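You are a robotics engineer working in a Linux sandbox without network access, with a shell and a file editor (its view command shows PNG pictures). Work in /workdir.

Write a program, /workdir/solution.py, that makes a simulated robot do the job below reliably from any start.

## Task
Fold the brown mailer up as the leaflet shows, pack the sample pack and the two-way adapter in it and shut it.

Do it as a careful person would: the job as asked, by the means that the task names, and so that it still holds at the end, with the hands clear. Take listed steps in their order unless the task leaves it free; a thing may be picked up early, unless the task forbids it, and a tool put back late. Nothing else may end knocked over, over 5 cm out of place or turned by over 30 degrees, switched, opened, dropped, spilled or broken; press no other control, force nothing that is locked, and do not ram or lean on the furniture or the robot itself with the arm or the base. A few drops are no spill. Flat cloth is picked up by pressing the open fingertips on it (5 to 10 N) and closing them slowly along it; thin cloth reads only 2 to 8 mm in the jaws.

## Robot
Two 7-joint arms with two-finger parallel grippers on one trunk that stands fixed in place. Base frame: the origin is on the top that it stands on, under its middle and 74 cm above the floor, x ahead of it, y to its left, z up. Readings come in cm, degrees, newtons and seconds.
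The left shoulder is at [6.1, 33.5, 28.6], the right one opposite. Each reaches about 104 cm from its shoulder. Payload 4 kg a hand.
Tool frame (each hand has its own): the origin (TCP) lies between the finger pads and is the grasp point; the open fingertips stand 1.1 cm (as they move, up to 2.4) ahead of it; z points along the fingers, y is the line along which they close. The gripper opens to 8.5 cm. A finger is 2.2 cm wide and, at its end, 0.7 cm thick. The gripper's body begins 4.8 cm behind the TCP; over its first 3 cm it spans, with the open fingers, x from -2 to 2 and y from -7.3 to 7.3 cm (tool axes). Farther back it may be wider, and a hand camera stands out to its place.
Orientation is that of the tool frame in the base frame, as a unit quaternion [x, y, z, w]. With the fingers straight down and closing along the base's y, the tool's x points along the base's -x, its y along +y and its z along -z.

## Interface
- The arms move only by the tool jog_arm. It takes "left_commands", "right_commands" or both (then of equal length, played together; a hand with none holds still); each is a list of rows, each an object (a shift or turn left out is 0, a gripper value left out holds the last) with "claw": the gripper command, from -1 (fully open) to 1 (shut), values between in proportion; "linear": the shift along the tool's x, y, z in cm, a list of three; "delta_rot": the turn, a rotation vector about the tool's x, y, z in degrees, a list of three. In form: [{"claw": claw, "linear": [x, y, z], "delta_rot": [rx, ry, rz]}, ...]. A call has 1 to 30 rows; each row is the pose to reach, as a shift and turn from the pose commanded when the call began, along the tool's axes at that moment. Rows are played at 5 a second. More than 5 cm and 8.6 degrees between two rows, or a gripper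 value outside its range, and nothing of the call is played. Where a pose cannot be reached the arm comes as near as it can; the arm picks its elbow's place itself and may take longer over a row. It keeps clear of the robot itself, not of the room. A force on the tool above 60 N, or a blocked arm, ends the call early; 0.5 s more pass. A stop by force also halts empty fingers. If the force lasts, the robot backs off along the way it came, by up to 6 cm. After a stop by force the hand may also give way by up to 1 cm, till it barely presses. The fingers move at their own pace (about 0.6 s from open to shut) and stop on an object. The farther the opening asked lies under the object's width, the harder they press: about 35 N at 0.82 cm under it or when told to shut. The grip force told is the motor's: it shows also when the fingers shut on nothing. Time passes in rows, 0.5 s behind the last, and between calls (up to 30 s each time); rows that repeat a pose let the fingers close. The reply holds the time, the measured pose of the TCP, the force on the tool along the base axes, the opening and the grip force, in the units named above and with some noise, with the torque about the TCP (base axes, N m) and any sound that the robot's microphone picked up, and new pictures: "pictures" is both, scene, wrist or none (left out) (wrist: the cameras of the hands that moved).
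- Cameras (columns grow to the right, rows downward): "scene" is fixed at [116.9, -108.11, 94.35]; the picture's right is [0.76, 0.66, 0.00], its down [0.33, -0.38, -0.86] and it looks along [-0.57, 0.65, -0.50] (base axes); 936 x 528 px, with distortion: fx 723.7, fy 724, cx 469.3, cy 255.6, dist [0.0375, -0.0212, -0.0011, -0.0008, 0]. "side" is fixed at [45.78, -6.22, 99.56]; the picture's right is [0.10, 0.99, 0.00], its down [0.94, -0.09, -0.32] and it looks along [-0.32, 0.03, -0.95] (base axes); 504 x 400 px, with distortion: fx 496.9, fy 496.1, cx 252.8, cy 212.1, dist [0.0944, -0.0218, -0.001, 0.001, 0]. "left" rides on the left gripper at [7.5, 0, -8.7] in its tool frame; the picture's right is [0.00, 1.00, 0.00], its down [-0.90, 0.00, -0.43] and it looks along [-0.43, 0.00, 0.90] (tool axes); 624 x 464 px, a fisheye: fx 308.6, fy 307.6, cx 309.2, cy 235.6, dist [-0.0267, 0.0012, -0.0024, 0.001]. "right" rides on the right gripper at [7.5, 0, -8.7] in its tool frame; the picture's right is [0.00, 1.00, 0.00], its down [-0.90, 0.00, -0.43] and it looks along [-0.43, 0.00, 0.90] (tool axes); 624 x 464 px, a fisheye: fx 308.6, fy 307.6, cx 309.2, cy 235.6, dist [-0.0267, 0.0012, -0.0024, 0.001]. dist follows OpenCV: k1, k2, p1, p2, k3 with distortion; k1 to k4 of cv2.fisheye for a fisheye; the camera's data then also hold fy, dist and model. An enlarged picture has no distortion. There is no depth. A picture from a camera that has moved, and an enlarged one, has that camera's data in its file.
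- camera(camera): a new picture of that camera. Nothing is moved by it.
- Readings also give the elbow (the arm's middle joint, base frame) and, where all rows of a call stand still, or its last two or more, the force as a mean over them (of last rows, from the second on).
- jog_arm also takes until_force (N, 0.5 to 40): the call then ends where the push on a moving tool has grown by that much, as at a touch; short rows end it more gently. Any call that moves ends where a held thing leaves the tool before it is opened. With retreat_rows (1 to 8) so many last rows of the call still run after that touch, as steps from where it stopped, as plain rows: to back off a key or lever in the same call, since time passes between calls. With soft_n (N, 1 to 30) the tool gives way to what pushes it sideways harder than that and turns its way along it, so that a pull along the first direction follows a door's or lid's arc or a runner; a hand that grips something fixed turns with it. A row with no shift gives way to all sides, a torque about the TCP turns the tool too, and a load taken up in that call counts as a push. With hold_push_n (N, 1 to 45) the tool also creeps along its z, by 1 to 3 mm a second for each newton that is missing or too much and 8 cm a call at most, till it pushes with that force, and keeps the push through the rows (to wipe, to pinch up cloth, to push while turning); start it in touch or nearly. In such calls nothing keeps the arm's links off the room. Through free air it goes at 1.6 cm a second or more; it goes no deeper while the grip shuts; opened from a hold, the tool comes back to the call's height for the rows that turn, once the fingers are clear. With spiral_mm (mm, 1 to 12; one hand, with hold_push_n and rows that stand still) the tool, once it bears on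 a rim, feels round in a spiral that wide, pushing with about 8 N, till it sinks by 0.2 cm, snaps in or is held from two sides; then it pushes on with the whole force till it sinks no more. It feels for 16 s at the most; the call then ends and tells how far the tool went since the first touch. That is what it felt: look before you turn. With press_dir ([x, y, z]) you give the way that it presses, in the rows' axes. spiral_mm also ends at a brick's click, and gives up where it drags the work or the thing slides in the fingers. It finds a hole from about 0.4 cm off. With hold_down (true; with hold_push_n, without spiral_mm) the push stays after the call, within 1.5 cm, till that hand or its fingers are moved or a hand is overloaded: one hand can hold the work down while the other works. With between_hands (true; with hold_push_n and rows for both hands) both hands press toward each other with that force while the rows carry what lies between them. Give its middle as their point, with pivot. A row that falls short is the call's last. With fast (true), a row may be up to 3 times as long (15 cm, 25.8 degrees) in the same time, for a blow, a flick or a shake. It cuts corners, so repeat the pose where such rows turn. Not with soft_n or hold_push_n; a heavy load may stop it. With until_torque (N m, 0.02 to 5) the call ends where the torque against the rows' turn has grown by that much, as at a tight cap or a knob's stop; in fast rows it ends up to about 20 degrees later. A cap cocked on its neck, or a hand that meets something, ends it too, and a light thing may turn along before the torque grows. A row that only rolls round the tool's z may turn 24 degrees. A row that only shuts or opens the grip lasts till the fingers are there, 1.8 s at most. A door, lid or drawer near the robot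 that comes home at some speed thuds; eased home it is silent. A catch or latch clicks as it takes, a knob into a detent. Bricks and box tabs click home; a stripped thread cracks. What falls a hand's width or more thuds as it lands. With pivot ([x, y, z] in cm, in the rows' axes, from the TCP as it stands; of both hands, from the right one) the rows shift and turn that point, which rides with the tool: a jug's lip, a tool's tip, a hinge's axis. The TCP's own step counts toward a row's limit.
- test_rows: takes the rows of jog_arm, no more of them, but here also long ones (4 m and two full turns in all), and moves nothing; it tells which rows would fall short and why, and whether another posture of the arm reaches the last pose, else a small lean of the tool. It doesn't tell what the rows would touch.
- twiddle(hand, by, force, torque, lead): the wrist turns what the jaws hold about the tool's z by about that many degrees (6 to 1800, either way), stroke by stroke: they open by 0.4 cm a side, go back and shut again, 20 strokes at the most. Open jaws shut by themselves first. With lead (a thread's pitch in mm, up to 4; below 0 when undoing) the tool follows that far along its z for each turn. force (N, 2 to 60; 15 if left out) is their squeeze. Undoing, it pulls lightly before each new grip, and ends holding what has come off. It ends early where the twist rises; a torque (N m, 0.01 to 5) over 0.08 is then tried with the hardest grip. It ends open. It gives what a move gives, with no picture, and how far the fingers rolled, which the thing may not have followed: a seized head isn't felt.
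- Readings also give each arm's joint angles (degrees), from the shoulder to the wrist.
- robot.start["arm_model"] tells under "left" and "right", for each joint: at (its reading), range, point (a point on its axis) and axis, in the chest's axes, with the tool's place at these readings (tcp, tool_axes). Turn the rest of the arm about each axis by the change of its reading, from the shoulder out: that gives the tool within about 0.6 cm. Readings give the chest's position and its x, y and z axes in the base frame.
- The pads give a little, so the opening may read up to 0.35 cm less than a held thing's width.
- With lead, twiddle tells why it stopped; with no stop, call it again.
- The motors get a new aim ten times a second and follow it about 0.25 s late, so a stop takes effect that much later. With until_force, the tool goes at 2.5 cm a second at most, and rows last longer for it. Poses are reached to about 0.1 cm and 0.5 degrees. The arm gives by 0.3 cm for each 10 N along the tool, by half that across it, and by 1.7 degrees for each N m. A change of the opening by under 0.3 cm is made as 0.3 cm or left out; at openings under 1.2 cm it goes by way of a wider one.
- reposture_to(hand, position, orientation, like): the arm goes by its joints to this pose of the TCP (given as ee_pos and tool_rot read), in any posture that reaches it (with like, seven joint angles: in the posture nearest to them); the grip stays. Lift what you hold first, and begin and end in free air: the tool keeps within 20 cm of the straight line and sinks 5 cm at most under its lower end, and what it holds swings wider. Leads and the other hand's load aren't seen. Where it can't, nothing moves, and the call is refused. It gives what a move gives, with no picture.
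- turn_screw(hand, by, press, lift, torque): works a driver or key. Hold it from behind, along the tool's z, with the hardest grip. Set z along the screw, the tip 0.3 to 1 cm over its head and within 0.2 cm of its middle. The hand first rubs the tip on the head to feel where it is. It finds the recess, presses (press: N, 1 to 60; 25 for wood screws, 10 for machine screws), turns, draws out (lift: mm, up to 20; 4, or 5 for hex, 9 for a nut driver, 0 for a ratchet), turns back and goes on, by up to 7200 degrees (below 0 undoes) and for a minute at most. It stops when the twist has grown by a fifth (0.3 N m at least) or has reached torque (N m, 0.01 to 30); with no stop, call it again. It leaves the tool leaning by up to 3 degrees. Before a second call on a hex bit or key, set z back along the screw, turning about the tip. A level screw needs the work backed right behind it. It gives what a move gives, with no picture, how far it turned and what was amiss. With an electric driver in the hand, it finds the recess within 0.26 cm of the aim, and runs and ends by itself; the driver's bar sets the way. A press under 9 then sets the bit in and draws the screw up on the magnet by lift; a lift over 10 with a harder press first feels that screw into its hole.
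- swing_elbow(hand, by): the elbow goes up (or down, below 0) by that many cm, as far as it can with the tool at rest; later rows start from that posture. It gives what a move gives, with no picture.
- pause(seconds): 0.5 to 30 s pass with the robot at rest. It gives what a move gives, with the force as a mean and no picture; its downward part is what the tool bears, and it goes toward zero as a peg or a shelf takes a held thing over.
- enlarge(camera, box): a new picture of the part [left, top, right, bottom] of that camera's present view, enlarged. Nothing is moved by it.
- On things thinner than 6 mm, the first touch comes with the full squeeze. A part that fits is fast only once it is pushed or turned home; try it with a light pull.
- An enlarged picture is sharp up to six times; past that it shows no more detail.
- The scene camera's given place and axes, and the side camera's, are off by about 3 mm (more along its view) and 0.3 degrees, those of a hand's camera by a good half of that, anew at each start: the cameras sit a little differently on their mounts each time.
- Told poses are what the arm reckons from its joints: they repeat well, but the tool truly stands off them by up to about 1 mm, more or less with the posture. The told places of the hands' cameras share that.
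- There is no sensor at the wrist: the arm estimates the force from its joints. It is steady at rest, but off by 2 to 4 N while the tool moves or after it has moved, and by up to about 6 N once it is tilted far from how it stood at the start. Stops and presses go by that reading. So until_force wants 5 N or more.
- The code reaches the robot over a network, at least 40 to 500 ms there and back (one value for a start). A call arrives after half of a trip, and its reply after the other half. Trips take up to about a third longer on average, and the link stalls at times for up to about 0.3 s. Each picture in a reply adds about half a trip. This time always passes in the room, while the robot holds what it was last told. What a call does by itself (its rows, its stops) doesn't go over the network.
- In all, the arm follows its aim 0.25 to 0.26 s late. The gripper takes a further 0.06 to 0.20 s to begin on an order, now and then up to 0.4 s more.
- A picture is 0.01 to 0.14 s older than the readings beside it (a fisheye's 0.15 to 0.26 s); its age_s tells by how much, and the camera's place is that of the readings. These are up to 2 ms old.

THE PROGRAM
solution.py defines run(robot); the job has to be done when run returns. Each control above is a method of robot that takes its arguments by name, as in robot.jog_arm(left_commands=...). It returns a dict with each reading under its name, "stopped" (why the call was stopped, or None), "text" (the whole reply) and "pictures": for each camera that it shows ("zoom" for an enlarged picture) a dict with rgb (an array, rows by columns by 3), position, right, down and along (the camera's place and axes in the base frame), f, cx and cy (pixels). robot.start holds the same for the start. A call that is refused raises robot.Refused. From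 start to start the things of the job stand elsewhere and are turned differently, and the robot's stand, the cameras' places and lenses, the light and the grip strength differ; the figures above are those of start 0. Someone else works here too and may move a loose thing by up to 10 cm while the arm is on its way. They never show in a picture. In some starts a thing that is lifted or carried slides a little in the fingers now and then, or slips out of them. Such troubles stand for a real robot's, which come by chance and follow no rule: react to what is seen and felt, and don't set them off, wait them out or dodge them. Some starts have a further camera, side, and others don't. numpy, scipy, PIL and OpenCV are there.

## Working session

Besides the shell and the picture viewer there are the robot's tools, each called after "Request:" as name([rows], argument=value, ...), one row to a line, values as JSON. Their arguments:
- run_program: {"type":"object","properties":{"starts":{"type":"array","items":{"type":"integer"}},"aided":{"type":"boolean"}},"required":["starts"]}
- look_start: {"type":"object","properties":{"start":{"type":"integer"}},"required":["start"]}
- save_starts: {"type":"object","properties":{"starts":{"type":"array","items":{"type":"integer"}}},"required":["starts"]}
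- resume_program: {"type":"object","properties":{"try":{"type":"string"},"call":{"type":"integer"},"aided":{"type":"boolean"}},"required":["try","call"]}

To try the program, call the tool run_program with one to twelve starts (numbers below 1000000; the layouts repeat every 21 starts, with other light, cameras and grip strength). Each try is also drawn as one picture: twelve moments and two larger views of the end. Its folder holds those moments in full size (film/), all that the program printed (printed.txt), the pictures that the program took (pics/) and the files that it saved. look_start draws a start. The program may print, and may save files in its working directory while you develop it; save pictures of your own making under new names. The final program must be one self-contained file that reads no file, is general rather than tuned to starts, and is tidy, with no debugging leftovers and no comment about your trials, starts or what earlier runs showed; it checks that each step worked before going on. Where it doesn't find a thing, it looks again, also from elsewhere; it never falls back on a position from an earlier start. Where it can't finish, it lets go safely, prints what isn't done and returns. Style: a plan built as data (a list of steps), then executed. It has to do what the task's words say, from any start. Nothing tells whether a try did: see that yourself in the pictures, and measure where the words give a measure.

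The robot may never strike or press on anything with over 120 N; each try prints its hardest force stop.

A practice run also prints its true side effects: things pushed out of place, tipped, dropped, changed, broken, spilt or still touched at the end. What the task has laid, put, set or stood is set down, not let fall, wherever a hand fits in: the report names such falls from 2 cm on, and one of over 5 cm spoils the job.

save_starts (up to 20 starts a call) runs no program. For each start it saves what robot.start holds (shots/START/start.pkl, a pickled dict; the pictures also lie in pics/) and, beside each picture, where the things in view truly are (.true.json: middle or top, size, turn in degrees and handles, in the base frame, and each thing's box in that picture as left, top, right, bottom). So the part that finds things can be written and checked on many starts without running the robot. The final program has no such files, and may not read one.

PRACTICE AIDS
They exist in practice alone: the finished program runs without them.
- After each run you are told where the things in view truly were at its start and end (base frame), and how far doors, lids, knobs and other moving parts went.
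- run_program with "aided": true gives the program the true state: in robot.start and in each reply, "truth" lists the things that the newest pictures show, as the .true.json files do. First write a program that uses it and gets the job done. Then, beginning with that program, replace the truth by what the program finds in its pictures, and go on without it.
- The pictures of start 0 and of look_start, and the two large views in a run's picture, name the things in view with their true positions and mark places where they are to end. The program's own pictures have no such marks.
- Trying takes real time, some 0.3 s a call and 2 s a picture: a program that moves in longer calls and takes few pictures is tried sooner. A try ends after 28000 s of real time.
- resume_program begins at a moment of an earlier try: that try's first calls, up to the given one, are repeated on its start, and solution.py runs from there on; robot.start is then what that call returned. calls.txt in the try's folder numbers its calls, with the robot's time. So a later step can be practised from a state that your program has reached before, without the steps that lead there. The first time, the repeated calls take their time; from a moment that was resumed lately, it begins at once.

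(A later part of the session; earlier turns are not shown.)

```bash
    goals = np.array([(x, y, yaw) for x in farthest - np.arange(4) for y in np.arange(-18, 19)
                      for yaw in np.arange(66, 115, 3)], float)
    bases = np.array([(0, 0), shoulder(LEFT)[:2], shoulder(RIGHT)[:2]])
    cost = 50 * np.maximum(5.4 - room_around(bases, goals), 0)
    cost += .1 * abs(goals[:, 1]) + .05 * abs(goals[:, 2] - 90) + .3 * (farthest - goals[:, 0])
    for hand in HANDS:
        ear = goals[:, :2] + hand * 14 * heading(goals[:, 2]).T + 9 * heading(goals[:, 2] + 90).T
        cost += .1 * np.maximum(26 - np.linalg.norm(ear - shoulder(hand)[:2], axis=1), 0) ** 2
    goals, cost = goals[np.argsort(cost)[:400]], np.sort(cost)[:400]
    rearmost = min(job.box.points("rim")[:, 0].min(), 0)
    best = None
    for ahead in ((.5, .5, .5), (.2, .9, .5), (.25, .5, .9), (.3, .9, .9), (.7, .3, .3), (.7, .8, .2), (.7, .2, .8)):
        vias = start + (goals - start) * ahead
        track = np.concatenate([np.linspace(start + 0 * vias, vias, 6)[1:], np.linspace(vias, goals, 6)[1:]])
        behind = (track[..., 0] - 29.35 * sin(track[..., 2]) - 6.5 * abs(cos(track[..., 2]))).min(0)
        rooms = {name: room_around(job.items[name].points("rim")[::5], track.reshape(-1, 3)).reshape(10, -1)
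                 for name in job.found}
        total = cost + 3 * np.maximum(rearmost - behind, 0) + .02 * np.ptp(ahead)
        for room in rooms.values():
            total = total + 4 * np.maximum(1.5 - room.min(0), 0) + np.maximum(5 - room[-1], 0)
        i = total.argmin()
        if best is None or total[i] < best[0]:
            best = total[i], [vias[i], goals[i]], [name for name, room in rooms.items() if room[:, i].min() < .1]
    return best[1:]


def carry_blank(job):
    """Slides the blank by its front wall to where both hands can work on it."""
    job.look()
    route, _ = work_route(job)
    places = [job.box] + [job.box.at(*place) for place in route]
    lean = 90 - job.box["front"]

    def grip(box, hand, facing, height=3., opening=0.):
        return at(box, hand, 5, -5.9 - height * sin(lean), .15 + height * cos(lean), facing, 0, -lean, opening)

    def strain(option):
        poses = [grip(box, *option) for box in places]
        return max(cramp(option[0], p) for p in poses) + 3 * max(max(abs(winding(option[0], p)) for p in poses) - 150, 0)

    hand, facing = min([(h, f) for h in HANDS for f in (90, -90)], key=lambda o: strain(o) + 8 * (o[1] < 0))
    job.arms.travel({-hand: shifted(hover(job, -hand), [0, -hand * 8, 4])})
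    job.arms.travel({hand: grip(job.box, hand, facing, 11, 4)})
    require(np.linalg.norm(job.look().centre - places[0].centre) < 1, "the mailer has moved")
    job.arms.travel({hand: grip(job.box, hand, facing, 3, 4)})
    pinch(job, hand, grip(job.box, hand, facing), .3, "front wall")
    job.arms.move({hand: [grip(box, hand, facing) for box in places[1:]]}, step=1.5, holding=True)
    check_pinch(job, hand, .3)
    let_go(job, hand)
    job.box = places[-1]
    clear(job, *HANDS)
    box = job.look()
    require(np.linalg.norm(box.centre - places[-1].centre) < .8 and abs(box["yaw"] - places[-1]["yaw"]) < 2.5,
            "the mailer is not at its work place")
    job.lead = LEFT if box["y"] < -4 else RIGHT


def fold_front_ear(job, hand):
    hold_floor(job, -hand)
    arms, box = job.arms, job.box

    def on_ear(angle, z=2.1):
        facing = np.clip(angle, 0, 90)
        off = .15 + .75 * abs(sin(angle - facing)) + 1.1 * abs(cos(angle - facing))
        return within_reach(box, hand, 9 + 3.7 * cos(angle) + off * sin(angle),
                            -6.2 + 3.7 * sin(angle) - off * cos(angle), z, facing)

    arms.travel({hand: [within_reach(box, hand, 12.2, -11.5, z) for z in (12, 2.1)]})
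    arms.move({hand: [on_ear(a) for a in (-26, -13, 0, 13, 26, 39, 52, 65, 78, 91, 104, 117, 130, 138, 146)]})
    arms.wait(4)
    arms.travel({hand: [on_ear(a) for a in (125, 105, 85, 70)] + [on_ear(70, 10)]})
    clear(job, hand)
    require(job.angle(("front ear", hand), (86, 60, 40, 20, 0, -20)) > 50, "the front ear is not folded in")


def fold_back_ear(job, hand):
    hold_floor(job, -hand)
    flap = Flap(job.box, hand, (9, 8.6), (1, 0), 5.4)
    lift_flap(job, flap)
    crease_flap(job, flap, 149)
    require(job.angle(("back ear", hand), (86, 60, 40, 20, 0)) > 65, "the back ear does not stand")


def true_front(job, hand):
    """Sets the front wall just short of upright, where the side walls roll in past its ears."""
    hold_floor(job, -hand)
    for extra in (0, 2, 6, None):
        angle = job.angle("front", (86,))
        if 85.5 < angle < 90.5 or extra is None:
            break
        flap = front_flap(job.box, hand, 5)
        if angle < 88:
            start, end = flap.beside(3.5, 4.5), flap.on_face(88 + extra)
        else:
            start, end = flap.beside(-4.5, 4.5), flap.beside(-2.35 + WALL * cos(88 - extra), 4.5)
        job.arms.travel({hand: [raised(start, 7), start]})
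        job.arms.move({hand: end}, step=.6, dwell=2)
        job.arms.travel({hand: start})
        clear(job, hand)
    require(83.5 < angle < 92.5, "the front wall does not stay upright")


def on_back_ear(box, hand, angle, slant, opening=0., away=0.):
    """The pinch on a back ear when the back wall is raised by `angle`."""
    p = at(box, hand, 9.05, 5.9 + 3.6 * cos(angle) - 3.1 * sin(angle), .15 + 3.6 * sin(angle) + 3.1 * cos(angle),
           0, 0, 90 - angle - slant, opening)
    return withdrawn(p, away - 1.6)


def swing_back_wall(job, hand, start, end, slant, meanwhile):
    """Pinches a back ear and raises the back wall by it; `meanwhile` runs once it is held."""
    arms, box, angles = job.arms, job.box, np.linspace(start, end, int(abs(end - start) / 6) + 2)
    while max(cramp(hand, on_back_ear(box, hand, a, slant)) for a in angles) > 0 and slant + end < 155:
        slant += 2
    above = on_back_ear(box, hand, start, slant, 3.5, 8)
    arms.travel({hand: [raised(above, 2), above]})
    arms.move({hand: on_back_ear(box, hand, start, slant, 3.5)})
    pinch(job, hand, on_back_ear(box, hand, start, slant), .3, "back ear")
    meanwhile()
    arms.move({hand: [on_back_ear(box, hand, a, slant) for a in angles[1:]]})
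    check_pinch(job, hand, .3)
    job.folds["back"] = end


def raise_back(job, hand):
    """Raises the back wall hand over hand. The other hand is left holding it upright."""
    def change_hands():
        if job.holds[hand]:
            let_go(job, hand, 3, 8)
        press_floor(job, hand, 3, 0, 8, 25)

    hold_floor(job, -hand)
    angle = job.angle("back", (job.folds.get("back", 0), 0, 10, 20, 30, 40, 50, 60, 70)) if "back" in job.folds else 0
    if angle < 40:
        job.folds["back"] = angle
        swing_back_wall(job, hand, angle, 52, 75, lambda: None)
        angle = 51
    job.arms.rise(-hand, 3)
    job.holds[-hand] = None
    job.arms.rise(-hand, 10)
    swing_back_wall(job, -hand, angle, 91, 38, change_hands)
    clear(job, hand)
    job.folds["lid"] = 0
    require(abs(job.angle("back", (89, 70, 50, 30)) - 89) < 6, "the back wall is not upright")


def slide_held(job, hand, x, y):
    """Slides the mailer that this hand holds to (x, y), square to the robot."""
    box, arms = job.box, job.arms
    if np.linalg.norm(box.centre - [x, y]) > 1.5 or abs(box["yaw"] - 90) > 4:
        goal = shifted(swung(arms.aim[hand], np.r_[box.centre, 0], [0, 0, 90 - box["yaw"]]), [x - box["x"], y - box["y"], 0])
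        thickness = arms.width(hand)
        arms.travel({-hand: hover(job, -hand) + [0, y - box["y"], 0, 0, 0, 0, 0]} if (y - box["y"]) * hand < 0 else {-hand: arms.aim[-hand]})
        arms.move({hand: [raised(arms.aim[hand], .2), raised(goal, .2), goal]}, step=1.5, holding=True)
        check_pinch(job, hand, thickness)
        job.box = box.at(x, y, 90)
        clear(job, -hand)
        job.look()


def centre_box(job, hand):
    require(job.holds[hand], "the mailer is not held")
    if abs(job.box["y"]) > 4.5:
        slide_held(job, hand, min(job.edge - 2.5, 35), 0)


# ---------------------------------------------------------------- rolling the side walls

def astride(box, hand, x, z, opening=0., lean=0., y=1.5):
    """A pose at a side wall, by the inner fingertip's inner corner (x, z), leaning outward by `lean`."""
    half = opening / 2 + .75
    p = within_reach(box, hand, x + half * cos(lean), y, z - half * sin(lean), lean_y=-12, opening=opening)
    p[4:6] += hand * lean * heading(box["yaw"])
    return p


def on_wall(box, hand, x, z, opening=0.):
    return within_reach(box, hand, x, 0, z, lean_y=-12, opening=opening)


def raise_side(job, hand):
    """The holding hand tips the mailer, so that a fingertip gets under the side flap and pushes it up."""
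    arms, box = job.arms, job.box

    def under(angle, radius, lean):
        return astride(box, hand, 9.33 + radius * cos(angle), .15 + radius * sin(angle), lean=lean)

    flat, pivot = arms.aim[-hand], at(box, -hand, 9.33, 0, 0)[:3]
    tipped = [swung(flat, pivot, hand * angle * np.r_[front_of(box), 0]) for angle in (2, 4, 6.5)]
    arms.travel({hand: [astride(box, hand, 25, 12, lean=45), astride(box, hand, 24, 1.3, lean=45)]})
    arms.move({-hand: tipped}, dwell=1)
    arms.move({hand: astride(box, hand, 20.9, 1.3, lean=45)}, step=1)
    arms.move({-hand: tipped[1::-1] + [flat], hand: [under(a, 11.6, 45) for a in (8, 11, 14)]})
    arms.press(-hand, 12)
    arms.move({hand: [under(*k) for k in ((24, 11.6, 45), (35, 11.5, 45), (45, 11.2, 45), (55, 10.7, 42),
                                          (65, 10.2, 36), (75, 9.8, 30), (83, 9.5, 25), (89, 9.3, 20))]}, step=1.2)


def roll_over(job, hand):
    """Bends the flap over the upright outer wall and squeezes its inner wall home."""
    arms, box, radius = job.arms, job.box, 4.2

    def over(angle, distance, lean, opening=0.):
        return astride(box, hand, 9.33 + distance * cos(angle), 6.45 + distance * sin(angle), opening, lean)

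    def drawing(angle, outer, lean):
        x, z = 8.67 - radius * cos(angle) - .15 * sin(angle), 6.33 - radius * sin(angle) + .15 * cos(angle)
        return astride(box, hand, x - .75 * cos(lean), z + .75 * sin(lean), outer - x - 3.7 * sin(lean), lean)

    def squeezing(x, z, opening, lean):
        half = opening / 2 + .75
        return astride(box, hand, x - half * cos(lean), z + half * sin(lean), opening, lean)

    arms.move({hand: [over(*k) for k in ((100, 3, 15), (115, 2.8, 12), (130, 3, 9), (145, 3.8, 6), (158, 4.8, 3),
                                         (168, radius + 1.45, 0))]}, step=.6)
    arms.move({hand: over(168, radius + 1.45, 0, radius + 1.8)}, step=.5, dwell=1)
    job.holds[hand] = "side wall"
    for part in (((2, 10.5, 0), (13, 10.4, 0)), ((24, 10.2, 0), (36, 9.9, -4)), ((46, 9.7, -8), (56, 9.6, -10)),
                 ((63, 9.55, -10),)):
        arms.move({hand: [drawing(*k) for k in part]}, step=.5)
    for k in ((8.75, 2.85, 1.9, -8), (8.85, 2.85, 1.3, -6), (8.95, 2.85, .7, -3), (9, 2.85, 0, 0), (8.95, 2.85, 0, 3),
              (9, 2.85, 0, 0)):
        arms.move({hand: squeezing(*k)}, step=.5, dwell=1)
    check_pinch(job, hand, 1)
    for k in ((9, 2.7, 1.3, 0), (9, 2.7, 2.6, 0)):
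        arms.move({hand: squeezing(*k)}, step=.5, dwell=1)
    job.holds[hand] = None


def roll_side(job, hand):
    """Folds a side wall up and over the ears and presses its tabs into the floor's slots."""
    require(job.holds[-hand], "the mailer is not held")
    arms, box = job.arms, job.look()
    raise_side(job, hand)
    roll_over(job, hand)
    arms.travel({hand: [on_wall(box, hand, 9, 8, 2.6), on_wall(box, hand, 8.6, 8)]})
    arms.move({hand: on_wall(box, hand, 8.6, 7)}, dwell=2)
    arms.press(hand, 22)
    require(arms.aim[hand][2] < 7.5, "the side wall is not down")
    arms.rise(hand, 1.5)
    clear(job, hand)
    job.folds.update({("outer", hand): 90, ("ridge", hand): 88, ("inner", hand): 92, "front": 89, "back": 89})
    require(job.angle(("outer", hand), (90, 70, 50, 30)) > 82, "the side wall has sprung open")


def take_wall(job, hand):
    """This hand takes the mailer by its finished side wall and the other lets go."""
    arms, box = job.arms, job.look()
    arms.travel({hand: [on_wall(box, hand, 8.9, 12, 3), on_wall(box, hand, 8.9, 8.5, 3)]})
    arms.move({hand: on_wall(box, hand, 8.9, 2.8, 3)})
    pinch(job, hand, on_wall(box, hand, 9, 2.8), 1, "side wall")
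    if job.holds[-hand]:
        let_go(job, -hand)
        clear(job, -hand)


def set_box_back(job, hand):
    """Slides the box wholly onto the table."""
    if not job.holds[hand]:
        take_wall(job, hand)
    job.arms.rise(hand, .3)
    job.look()
    x = min(job.edge - 6.5, 30)
    slide_held(job, hand, x, 0)
    let_go(job, hand)
    clear(job, hand)
    require(abs(job.look()["x"] - x) < 2, "the box is not where it was slid")

E
cat > src/g_shut.py <<'E'

# ---------------------------------------------------------------- shutting the lid
# The lid's `gape` is 0 when it is shut and 90 when it stands upright.

def gape_of(job, *choices):
    back = job.folds["back"]
    job.angle("lid", [180 - back - gape for gape in choices])
    return 180 - job.box["back"] - job.box["lid"]


def on_wing(box, hand, angle, gape, opening=0., away=0.):
    p = at(box, hand, 8.25 + 2.8 * cos(angle), 6.2 - 2.8 * sin(angle), 13.85,
           90 - angle, 10 * cos(angle), -10 * sin(angle), opening)
    return withdrawn(swung(p, at(box, LEFT, 0, 6.2, 6.45)[:3], (90 - gape) * np.r_[heading(box["yaw"]), 0]), away)


def on_lid(box, hand, gape, above=0.):
    return by_corner(at(box, hand, 3, 6.75 - 5.5 * cos(gape) + .15 * sin(gape),
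                        6.45 + 5.5 * sin(gape) + .15 * cos(gape) + above, 90))


def heel(box, hand, ahead, height):
    """A hand leaning forward, by its fingertips' rear edge, from the box's middle and the walls' top."""
    return at(box, hand, 0, -ahead - 1.1 * cos(12), 6.45 + height - 1.1 * sin(12), 0, 0, -12)


def on_tuck(box, hand, gape, slope, along=3.3, above=0.):
    """On the tuck flap, which rises by `slope` from the lid's edge."""
    off = .15 + above
    return heel(box, hand, -5.85 + 11.43 * cos(gape) + along * cos(slope) - off * sin(slope),
                11.43 * sin(gape) + along * sin(slope) + off * cos(slope))


def fold_wings(job, hand):
    """Both hands turn the wings in and lower the lid; this hand then presses the lid down to crease it."""
    arms = job.arms
    gape, box = gape_of(job, 91, 80, 70, 100), job.box

    def drop_wing(h):
        arms.move({h: on_wing(box, h, 90, 38)}, step=.5)
        arms.move({h: opened(arms.aim[h], 2.6)}, step=.5, dwell=2)
        job.holds[h] = None
        aside = np.r_[6 * h * heading(box["yaw"]), 3]
        arms.travel({h: [withdrawn(arms.aim[h], 5), shifted(withdrawn(arms.aim[h], 7), aside)]}, step=2)

    arms.travel({h: [shifted(on_wing(box, h, 0, gape, 3.5, 7), np.r_[9 * h * heading(box["yaw"]), 0]),
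                     on_wing(box, h, 0, gape, 3.5, 6)] for h in HANDS})
    arms.move({h: on_wing(box, h, 0, gape, 3.5) for h in HANDS})
    job.holds = dict.fromkeys(HANDS, "wing")
    arms.move({h: on_wing(box, h, 0, gape) for h in HANDS}, step=.5, dwell=2)
    for h in HANDS:
        check_pinch(job, h, .3)
    arms.move({h: [on_wing(box, h, a, gape + (93 - gape) * a / 98) for a in [*range(8, 89, 8), 98]] for h in HANDS})
    arms.move({h: [raised(on_wing(box, h, 98, g), -.1) for g in (88, 83, 78, 72, 66, 60, 54, 48, 43, 38)]
               for h in HANDS})
    for h in HANDS:
        check_pinch(job, h, .3)
    job.folds.update({"lid": 52, "back": 90, ("wing", LEFT): 90, ("wing", RIGHT): 90})
    drop_wing(hand)
    arms.travel({hand: [at(box, hand, 18, -5, 24, 45), on_lid(box, hand, 38, 10), on_lid(box, hand, 38, 1)]})
    box = job.look()
    arms.move({hand: on_lid(box, hand, 38)}, step=.5)
    drop_wing(-hand)
    arms.move({hand: [on_lid(box, hand, g) for g in (30, 22, 14, 7, 0, -1)]}, dwell=10)
    require(arms.measured(hand)[2] - arms.aim[hand][2] < .5, "the lid does not go down")
    arms.move({hand: [on_lid(box, hand, g) for g in (7, 14, 22, 30, 37, 43)] + [on_lid(box, hand, 43, 8)]})
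    clear(job, *HANDS)
    require(gape_of(job, 27, 15, 40, 55, 70, 85) < 48, "the lid has sprung open")


def hold_box(job, hand):
    """Presses on the top of a side wall."""
    if job.holds[hand] != "press":
        p = at(job.look(), hand, 9.95, 2.5, 6.8, 90, 10)
        job.arms.travel({hand: [raised(p, 10), p]})
        job.holds[hand] = "press"
        job.arms.press(hand, 30)
        require(job.arms.aim[hand][2] > 6, "the side wall was missed")
    return job.look()


def crease_tuck(job, hand):
    """Breaks the tuck flap's crease over the front wall, then pushes the flap under the lid."""
    arms, box = job.arms, hold_box(job, -hand)
    arms.travel({hand: [raised(on_tuck(box, hand, 40, 40, 4.9, 2), 2) + [0, 12 * hand, 0, 0, 0, 0, 0],
                        on_tuck(box, hand, 40, 40, 4.9, 2)]})
    arms.move({hand: [on_tuck(box, hand, g, g, 4.9, g / 20) for g in (30, 20, 10, 3)]})
    for angles in ((0, 8, 16, 24), (32, 40, 48), (55, 61)):
        arms.move({hand: [heel(box, hand, 6.05 + (4.4 - a / 150) * cos(a), .2 - (4.4 - a / 150) * sin(a))
                          for a in angles]}, step=.6, dwell=1)
    arms.move({hand: [heel(box, hand, 10, -2.5), heel(box, hand, 13, -.3)]}, step=1, dwell=2)
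    arms.move({hand: [heel(box, hand, *k) for k in ((10, -.3), (8.5, 0), (7, .6), (5.5, .8), (3.6, .8))]}, step=.6)
    arms.wait(3)
    arms.move({hand: heel(box, hand, 13, .8)}, step=1)
    arms.travel({hand: heel(box, hand, 14, 14)})
    job.folds.update({"lid": 50, "tuck": 60})
    gape_of(job, 40, 30, 20, 50)
    require(job.angle("tuck", (60, 75, 45, 30, 15, 0)) > 42, "the tuck flap is not creased")


def shut_lid(job, hand):
    """Steers the tuck flap in behind the front wall and presses the lid home."""
    arms, box = job.arms, hold_box(job, -hand)
    arms.travel({hand: [heel(box, hand, 13, 14), on_tuck(box, hand, 50, -8, above=2)]})
    arms.move({hand: [on_tuck(box, hand, g, g - 58) for g in (50, 44, 38, 33)]}, step=1)
    arms.move({hand: [on_tuck(box, hand, *k) for k in ((33, -35), (33, -45), (33, -55), (33, -65), (34, -75), (34, -86))]},
              step=.6)
    arms.move({hand: [on_tuck(box, hand, *k) for k in ((29, -87), (24, -86), (20, -85))]}, step=.6)
    off = on_tuck(box, hand, 20, -84, above=1.2)
    arms.move({hand: [off, raised(off, 7)]}, step=2)
    arms.travel({hand: [at(box, hand, 0, -3.5, z, 0, 0, -5) for z in (14, 11)]})
    arms.move({hand: at(box, hand, 0, -3.5, 6.6, 0, 0, -5)}, step=.6, dwell=5)
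    arms.rise(hand, 6)
    clear(job, *HANDS)
    job.folds["tuck"] = 90
    require(gape_of(job, 0, 10, 20, 30, 40) < 5, "the lid does not stay shut")
    require(job.angle("tuck", (90, 70, 50, 30, 10)) > 80, "the tuck flap is outside")

E
cat > src/h_plan.py <<'E'

# ---------------------------------------------------------------- the plan

Step = namedtuple("Step", "what action arguments tries")
LEAD, OTHER = "lead hand", "other hand"

PLAN = [
    Step("find the mailer", survey, (), 3),
    Step("fold the front wall up", raise_front, (), 4),
    Step("slide the mailer out to the work place", carry_blank, (), 4),
    Step("fold the first front ear in", fold_front_ear, (OTHER,), 3),
    Step("fold the first back ear in", fold_back_ear, (OTHER,), 4),
    Step("fold the second front ear in", fold_front_ear, (LEAD,), 3),
    Step("fold the second back ear in", fold_back_ear, (LEAD,), 4),
    Step("set the front wall upright", true_front, (LEAD,), 2),
    Step("fold the back wall up", raise_back, (LEAD,), 3),
    Step("bring the mailer before the robot", centre_box, (OTHER,), 1),
    Step("roll the first side wall in", roll_side, (LEAD,), 1),
    Step("change hands", take_wall, (LEAD,), 2),
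    Step("roll the second side wall in", roll_side, (OTHER,), 1),
    Step("set the box back from the table's edge", set_box_back, (LEAD,), 3),
#PACK
    Step("fold the lid's wings in", fold_wings, (OTHER,), 1),
    Step("crease the tuck flap", crease_tuck, (OTHER,), 2),
    Step("shut the lid", shut_lid, (OTHER,), 2),
]


def back_off(job):
    """Lets go of whatever the hands hold and takes them clear of the work."""
    for hand in HANDS:
        try:
            if job.holds[hand] not in (None, "press"):
                let_go(job, hand, min(job.arms.width(hand) + 2.5, 8.5))
            clear(job, hand)
        except (Failed, job.arms.robot.Refused) as trouble:
            print(f"The {HAND_NAME[hand]} hand could not back off: {trouble}.")


def carry_out(job, step):
    for _ in range(step.tries):
        hands = {LEAD: job.lead, OTHER: -job.lead}
        try:
            step.action(job, *[hands.get(argument, argument) for argument in step.arguments])
            return True
        except (Failed, job.arms.robot.Refused) as trouble:
            print(f"Trouble with '{step.what}': {trouble}.")
            back_off(job)
    return False


def run(robot):
    job = Job(robot)
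    for number, step in enumerate(PLAN):
        if not carry_out(job, step):
            print("Not done: " + "; ".join(left.what for left in PLAN[number:]) + ".")
            return
    print("The mailer is folded, packed and shut.")
E
cat > src/z_dbg.py <<'E'

# ======== DEV WRAPPER
import pickle, sys, builtins, time
_L=open('log.txt','w');_T={};_S={'n':0,'look':0,'shown':{},'low':99,'job':None}
def log(*a): _L.write(' '.join(map(str,a))+'\n');_L.flush()
def print(*a): builtins.print(*a);log('!!',*a)
_K={'front':'front wall','back':'back wall','lid':'lid','tuck':'tuck flap','outer':'outer wall','ridge':'wall top','inner':'inner wall','wing':'lid wing','front ear':'front ear','back ear':'back ear'}
def _tn(k): return _K[k] if isinstance(k,str) else ('right ' if k[1]>0 else 'left ')+_K[k[0]]
def _sn(k): return {'front':'fw','back':'bw','lid':'lid','tuck':'tk'}[k] if isinstance(k,str) else {'outer':'O','ridge':'T','inner':'I','wing':'W','front ear':'fe','back ear':'be'}[k[0]]+('L' if k[1]>0 else 'R')
def _who():
    f=sys._getframe(2);n=[]
    while f and f.f_code.co_name!='carry_out':
        if f.f_code.co_name not in('move','travel','call','<listcomp>','views','_look','<lambda>','act'): n.append(f.f_code.co_name)
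        f=f.f_back
    return '<'.join(n[:2])
def _changes():
    out=[]
    for k in _S['job'].box.parts:
        t=_T.get(_tn(k)) if k!='floor' else None
        if t and abs(t['now']-_S['shown'].get(k,0))>1.5: _S['shown'][k]=t['now'];out.append(f"{_sn(k)}={t['now']:.0f}")
    for n in ('brown mailer','sample pack','two-way adapter'):
        if n in _T:
            t=_T[n];v=np.r_[t['centre'],t['yaw']/8,t['tilt']/8]
            if np.abs(v-_S['shown'].get(n,0)).max()>.15: _S['shown'][n]=v;out.append(f"{n[0]}@{t['centre']} {t['yaw']:.0f}/{t['tilt']}".replace(', ',','))
    return ' '.join(out)
class _Spy:
    def __init__(s,r): s._r=r;s.start=r.start;s.Refused=r.Refused;s.note(r.start)
    def note(s,r):
        for t in r.get('truth') or []: _T[t['name'].replace('brown mailer ','')]=t
    def __getattr__(s,name):
        def call(**kw):
            _S['n']+=1;r=getattr(s._r,name)(**kw);s.note(r);_S['t']=r.get('clock',_S.get('t',0))
            if name=='test_rows': log('. test',r['text'][:150].replace('\n',' '))
            if name=='jog_arm':
                ex=[l[:230] for l in r['text'].split('\n') if not l.startswith(('clock','left_','right_','chest','stops so far')) and 'joints allow' not in l]
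                f=lambda v:','.join('%.0f'%x for x in v)
                F=[f"{n[0].upper()}F({f(r[n+'_contact_force'])})w{r[n+'_width']:.1f}" for n in('left','right') if n+'_commands' in kw and np.linalg.norm(r[n+'_contact_force'])>5.5 and 'hold_push_n' not in kw]
                low=[f"{n}elbow({f(r[n+'_elbow'])})" for n in('left','right') if n+'_commands' in kw and r[n+'_elbow'][2]<33]
                ch=_changes()
                if ex or F or ch or low: log('*' if [e for e in ex if 'left the tool' not in e and 'click' not in e] or low else '.',f"#{_S['n']} t{r['clock']:.0f}",_who(),*F,*low,ch,*[e if 'left the tool' not in e else 'LEFT' for e in ex])
            return r
        return call
def _err(job):
    t=_T.get('brown mailer');b=job.box
    if not t: return 'at %.1f,%.1f,%.1f '%(b['x'],b['y'],b['yaw'])+' '.join(f"{_sn(k)}={b[k]:.0f}" for k in job.folds)
    e=b.centre-t['centre'][:2]
    return 'err %.2f,%.2f,%.1f '%(*e,wrap(b['yaw']-t['yaw']))+' '.join(f"{_sn(k)}{b[k]-_T[_tn(k)]['now']:+.0f}" for k in job.folds if _tn(k) in _T and abs(b[k]-_T[_tn(k)]['now'])>2.5)
def _dump(job,tag):
    _S['look']+=1
    pickle.dump(dict(tag=tag,views=[(v.name,{**v.picture,'rgb':cv2.imencode('.png',v.picture['rgb'])[1]},v.balls) for v in job.views],mounts=job.eyes.mounts,box=job.box.state,folds=dict(job.folds),truth=dict(_T),items={k:v.state for k,v in job.items.items()}),open('look%03d.pkl'%_S['look'],'wb'))
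_look0=Job.look
def _look(job):
    try: return _look0(job)
    finally: _dump(job,_who());log('L',f"{_S['look']} #{_S['n']}",_who(),'s%.2f'%support(job.box,job.views),_err(job))
Job.look=_look
_angle0=Job.angle
def _angle(job,key,ch):
    a=_angle0(job,key,ch);log('A',_sn(key),'%.1f'%a,'true',_T.get(_tn(key),{}).get('now'));return a
Job.angle=_angle
_sight0=Job.sight
def _sight(job,name,views,near=None):
    it=_sight0(job,name,views,near);t=_T.get({'adapter':'two-way adapter'}.get(name,name));keep=job.views;job.views=views;_dump(job,'sight '+name);job.views=keep
    log('I',_S['look'],name,it and '%.1f,%.1f,%.0f s%.2f'%(it['x'],it['y'],it['yaw'],support(it,views)),'true',t and (t['centre'],t['yaw']));return it
Job.sight=_sight
def _state(job): return dict(box=job.box.state,folds=dict(job.folds),holds=dict(job.holds),edge=job.edge,lead=job.lead,mounts=job.eyes.mounts,cameras=job.eyes.cameras,found=set(job.found),items={k:v.state for k,v in job.items.items()},aim={h:job.arms.aim[h].tolist() for h in HANDS},n=_S['n'])
_co0=carry_out
def carry_out(job,step):
    log('==',PLAN.index(step),step.what,f"#{_S['n']} t{_S.get('t',0):.0f}");pickle.dump(_state(job),open('state%02d.pkl'%PLAN.index(step),'wb'))
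    ok=_co0(job,step)
    if step is PLAN[0]: log('E %.1f'%(job.edge or 0),_err(job))
    return ok
def run(robot):
    job=_S['job']=Job(_Spy(robot))
    if RESUME:
        s=RESUME;job.box.state=s['box'];job.folds=s['folds'];job.holds=s['holds'];job.edge=s['edge'];job.lead=s['lead'];job.eyes.mounts={k:np.array(v) for k,v in s['mounts'].items()};job.eyes.cameras=s['cameras'];job.found=s['found'];_S['n']=s['n']
        for k,v in s['items'].items(): job.items[k].state=v
        job.arms.aim={h:np.array(v) for h,v in s['aim'].items()}
    for step in PLAN[FIRST:LAST]:
        if not carry_out(job,step._replace() if 0 else step): log('FAILED',step.what);break
    else: log('DONE',f"t{_S.get('t',0):.0f}")
    log('END',_changes())
E
cat > build.py <<'E'
"""build.py final | build.py [last] | build.py RUN FIRST [LAST]"""
import sys,glob,pickle,numpy as np
a=sys.argv[1:];src=''.join(open(f).read() for f in sorted(glob.glob('src/[a-y]_*.py')))
if a!=['final']:
    res,first,last=None,0,None
    if len(a)==1: last=int(a[0])
    if len(a)>=2:
        run=glob.glob('runs/%03d_*'%int(a[0]))[0];first=int(a[1]);last=int(a[2]) if len(a)>2 else None
        res=pickle.load(open(run+'/state%02d.pkl'%first,'rb'));print('resume',run[5:],'call',res['n'])
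        def pl(v): return {k:pl(x) for k,x in v.items()} if isinstance(v,dict) else v.tolist() if isinstance(v,(np.ndarray,np.generic)) else v
        res=pl(res)
    src=src.replace('def run(robot)','def run_final(robot)')+open('src/z_dbg.py').read()+f'\nRESUME={res!r}\nFIRST,LAST={first},{last}\n'
open('solution.py','w').write(src);compile(src,'solution.py','exec')
E
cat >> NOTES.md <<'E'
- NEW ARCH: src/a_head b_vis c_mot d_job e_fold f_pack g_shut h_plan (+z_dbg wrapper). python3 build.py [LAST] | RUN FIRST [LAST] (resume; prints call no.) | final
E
python3 build.py && python3 - <<'E'
exec(open('solution.py').read().split('# ======== DEV')[0])
from cs import truth
import pickle,types,time
E=pickle.load(open('edges.pkl','rb'))
for n in range(20):
    if n==12: continue
    d=pickle.load(open(f'shots/{n}/start.pkl','rb'));T=truth(n);job=Job(types.SimpleNamespace(start=d));t=T['brown mailer']
    job.box=job.box.at(*t['centre'][:2],t['yaw']);job.edge=E[n][1]
    for k,nm,o in (('sample pack','sample pack',0),('adapter','two-way adapter',.85)):
        job.items[k]=job.items[k].at(*(T[nm]['centre'][:2]-o*heading(T[nm]['yaw'])),T[nm]['yaw']);job.found.add(k)
    g=front_grip(job);job.box=job.box.varied({'front':88});t0=time.time();r,b=work_route(job)
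    print(n,job.edge,round(table_edge(job.eyes.views_of(d),t['centre'][1]),1),g,np.round(r,1).tolist(),b,round(time.time()-t0,1))
E
```

```text
0 38.0 37.8 (-1, 3.5) [[27.2, -3.6, 102.0], [35.0, -2.0, 90.0]] [] 0.3
1 38.0 37.8 (1, 3.5) [[29.2, 2.5, 96.5], [35.0, 0.0, 90.0]] [] 0.2
2 43.0 42.6 (1, 3.5) [[29.6, 6.3, 96.0], [35.0, 2.0, 99.0]] [] 0.2
3 37.5 37.6 (-1, 3.5) [[30.0, -0.0, 62.8], [35.0, 1.0, 90.0]] [] 0.2
4 42.5 42.6 (-1, 6.5) [[32.6, 4.0, 84.5], [35.0, 1.0, 90.0]] [] 0.2
5 37.5 37.6 (1, 3.5) [[29.0, 4.9, 93.0], [35.0, 0.0, 90.0]] [] 0.2
6 34.0 33.2 (1, 3.5) [[23.8, 4.2, 78.5], [32.0, 2.0, 69.0]] [] 0.2
7 42.5 42.6 (1, 3.5) [[32.4, 1.7, 100.0], [35.0, 0.0, 90.0]] [] 0.2
8 38.5 37.6 (-1, 3.5) [[25.4, 3.1, 79.5], [35.0, 4.0, 93.0]] [] 0.2
9 38.0 37.6 (1, 3.5) [[30.6, -0.6, 101.5], [35.0, 0.0, 90.0]] [] 0.3
10 37.5 37.6 (1, 3.5) [[27.6, 1.1, 84.5], [35.0, 0.0, 90.0]] [] 0.2
11 38.0 37.8 (1, 3.5) [[27.2, 4.0, 87.5], [35.0, 0.0, 90.0]] [] 0.2
13 37.5 37.6 (-1, 4.5) [[29.2, -2.4, 88.5], [35.0, -1.0, 90.0]] [] 0.2
14 38.0 38.0 (-1, 3.5) [[27.9, -2.2, 105.0], [35.0, 0.0, 90.0]] [] 0.3
15 32.5 32.4 (-1, 3.5) [[23.6, -6.7, 89.5], [30.5, -1.0, 114.0]] [] 0.2
16 38.0 37.6 (-1, 3.5) [[26.2, -0.8, 109.0], [35.0, 0.0, 90.0]] [] 0.2
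17 38.0 37.6 (-1, 3.5) [[30.0, -5.1, 118.5], [35.0, -5.0, 108.0]] [] 0.2
18 28.5 28.0 (1, 3.5) [[22.7, 11.6, 94.0], [26.5, 9.0, 66.0]] [] 0.2
19 43.0 42.4 (1, 3.5) [[30.8, 3.5, 117.8], [35.0, 1.0, 93.0]] [] 0.3
```

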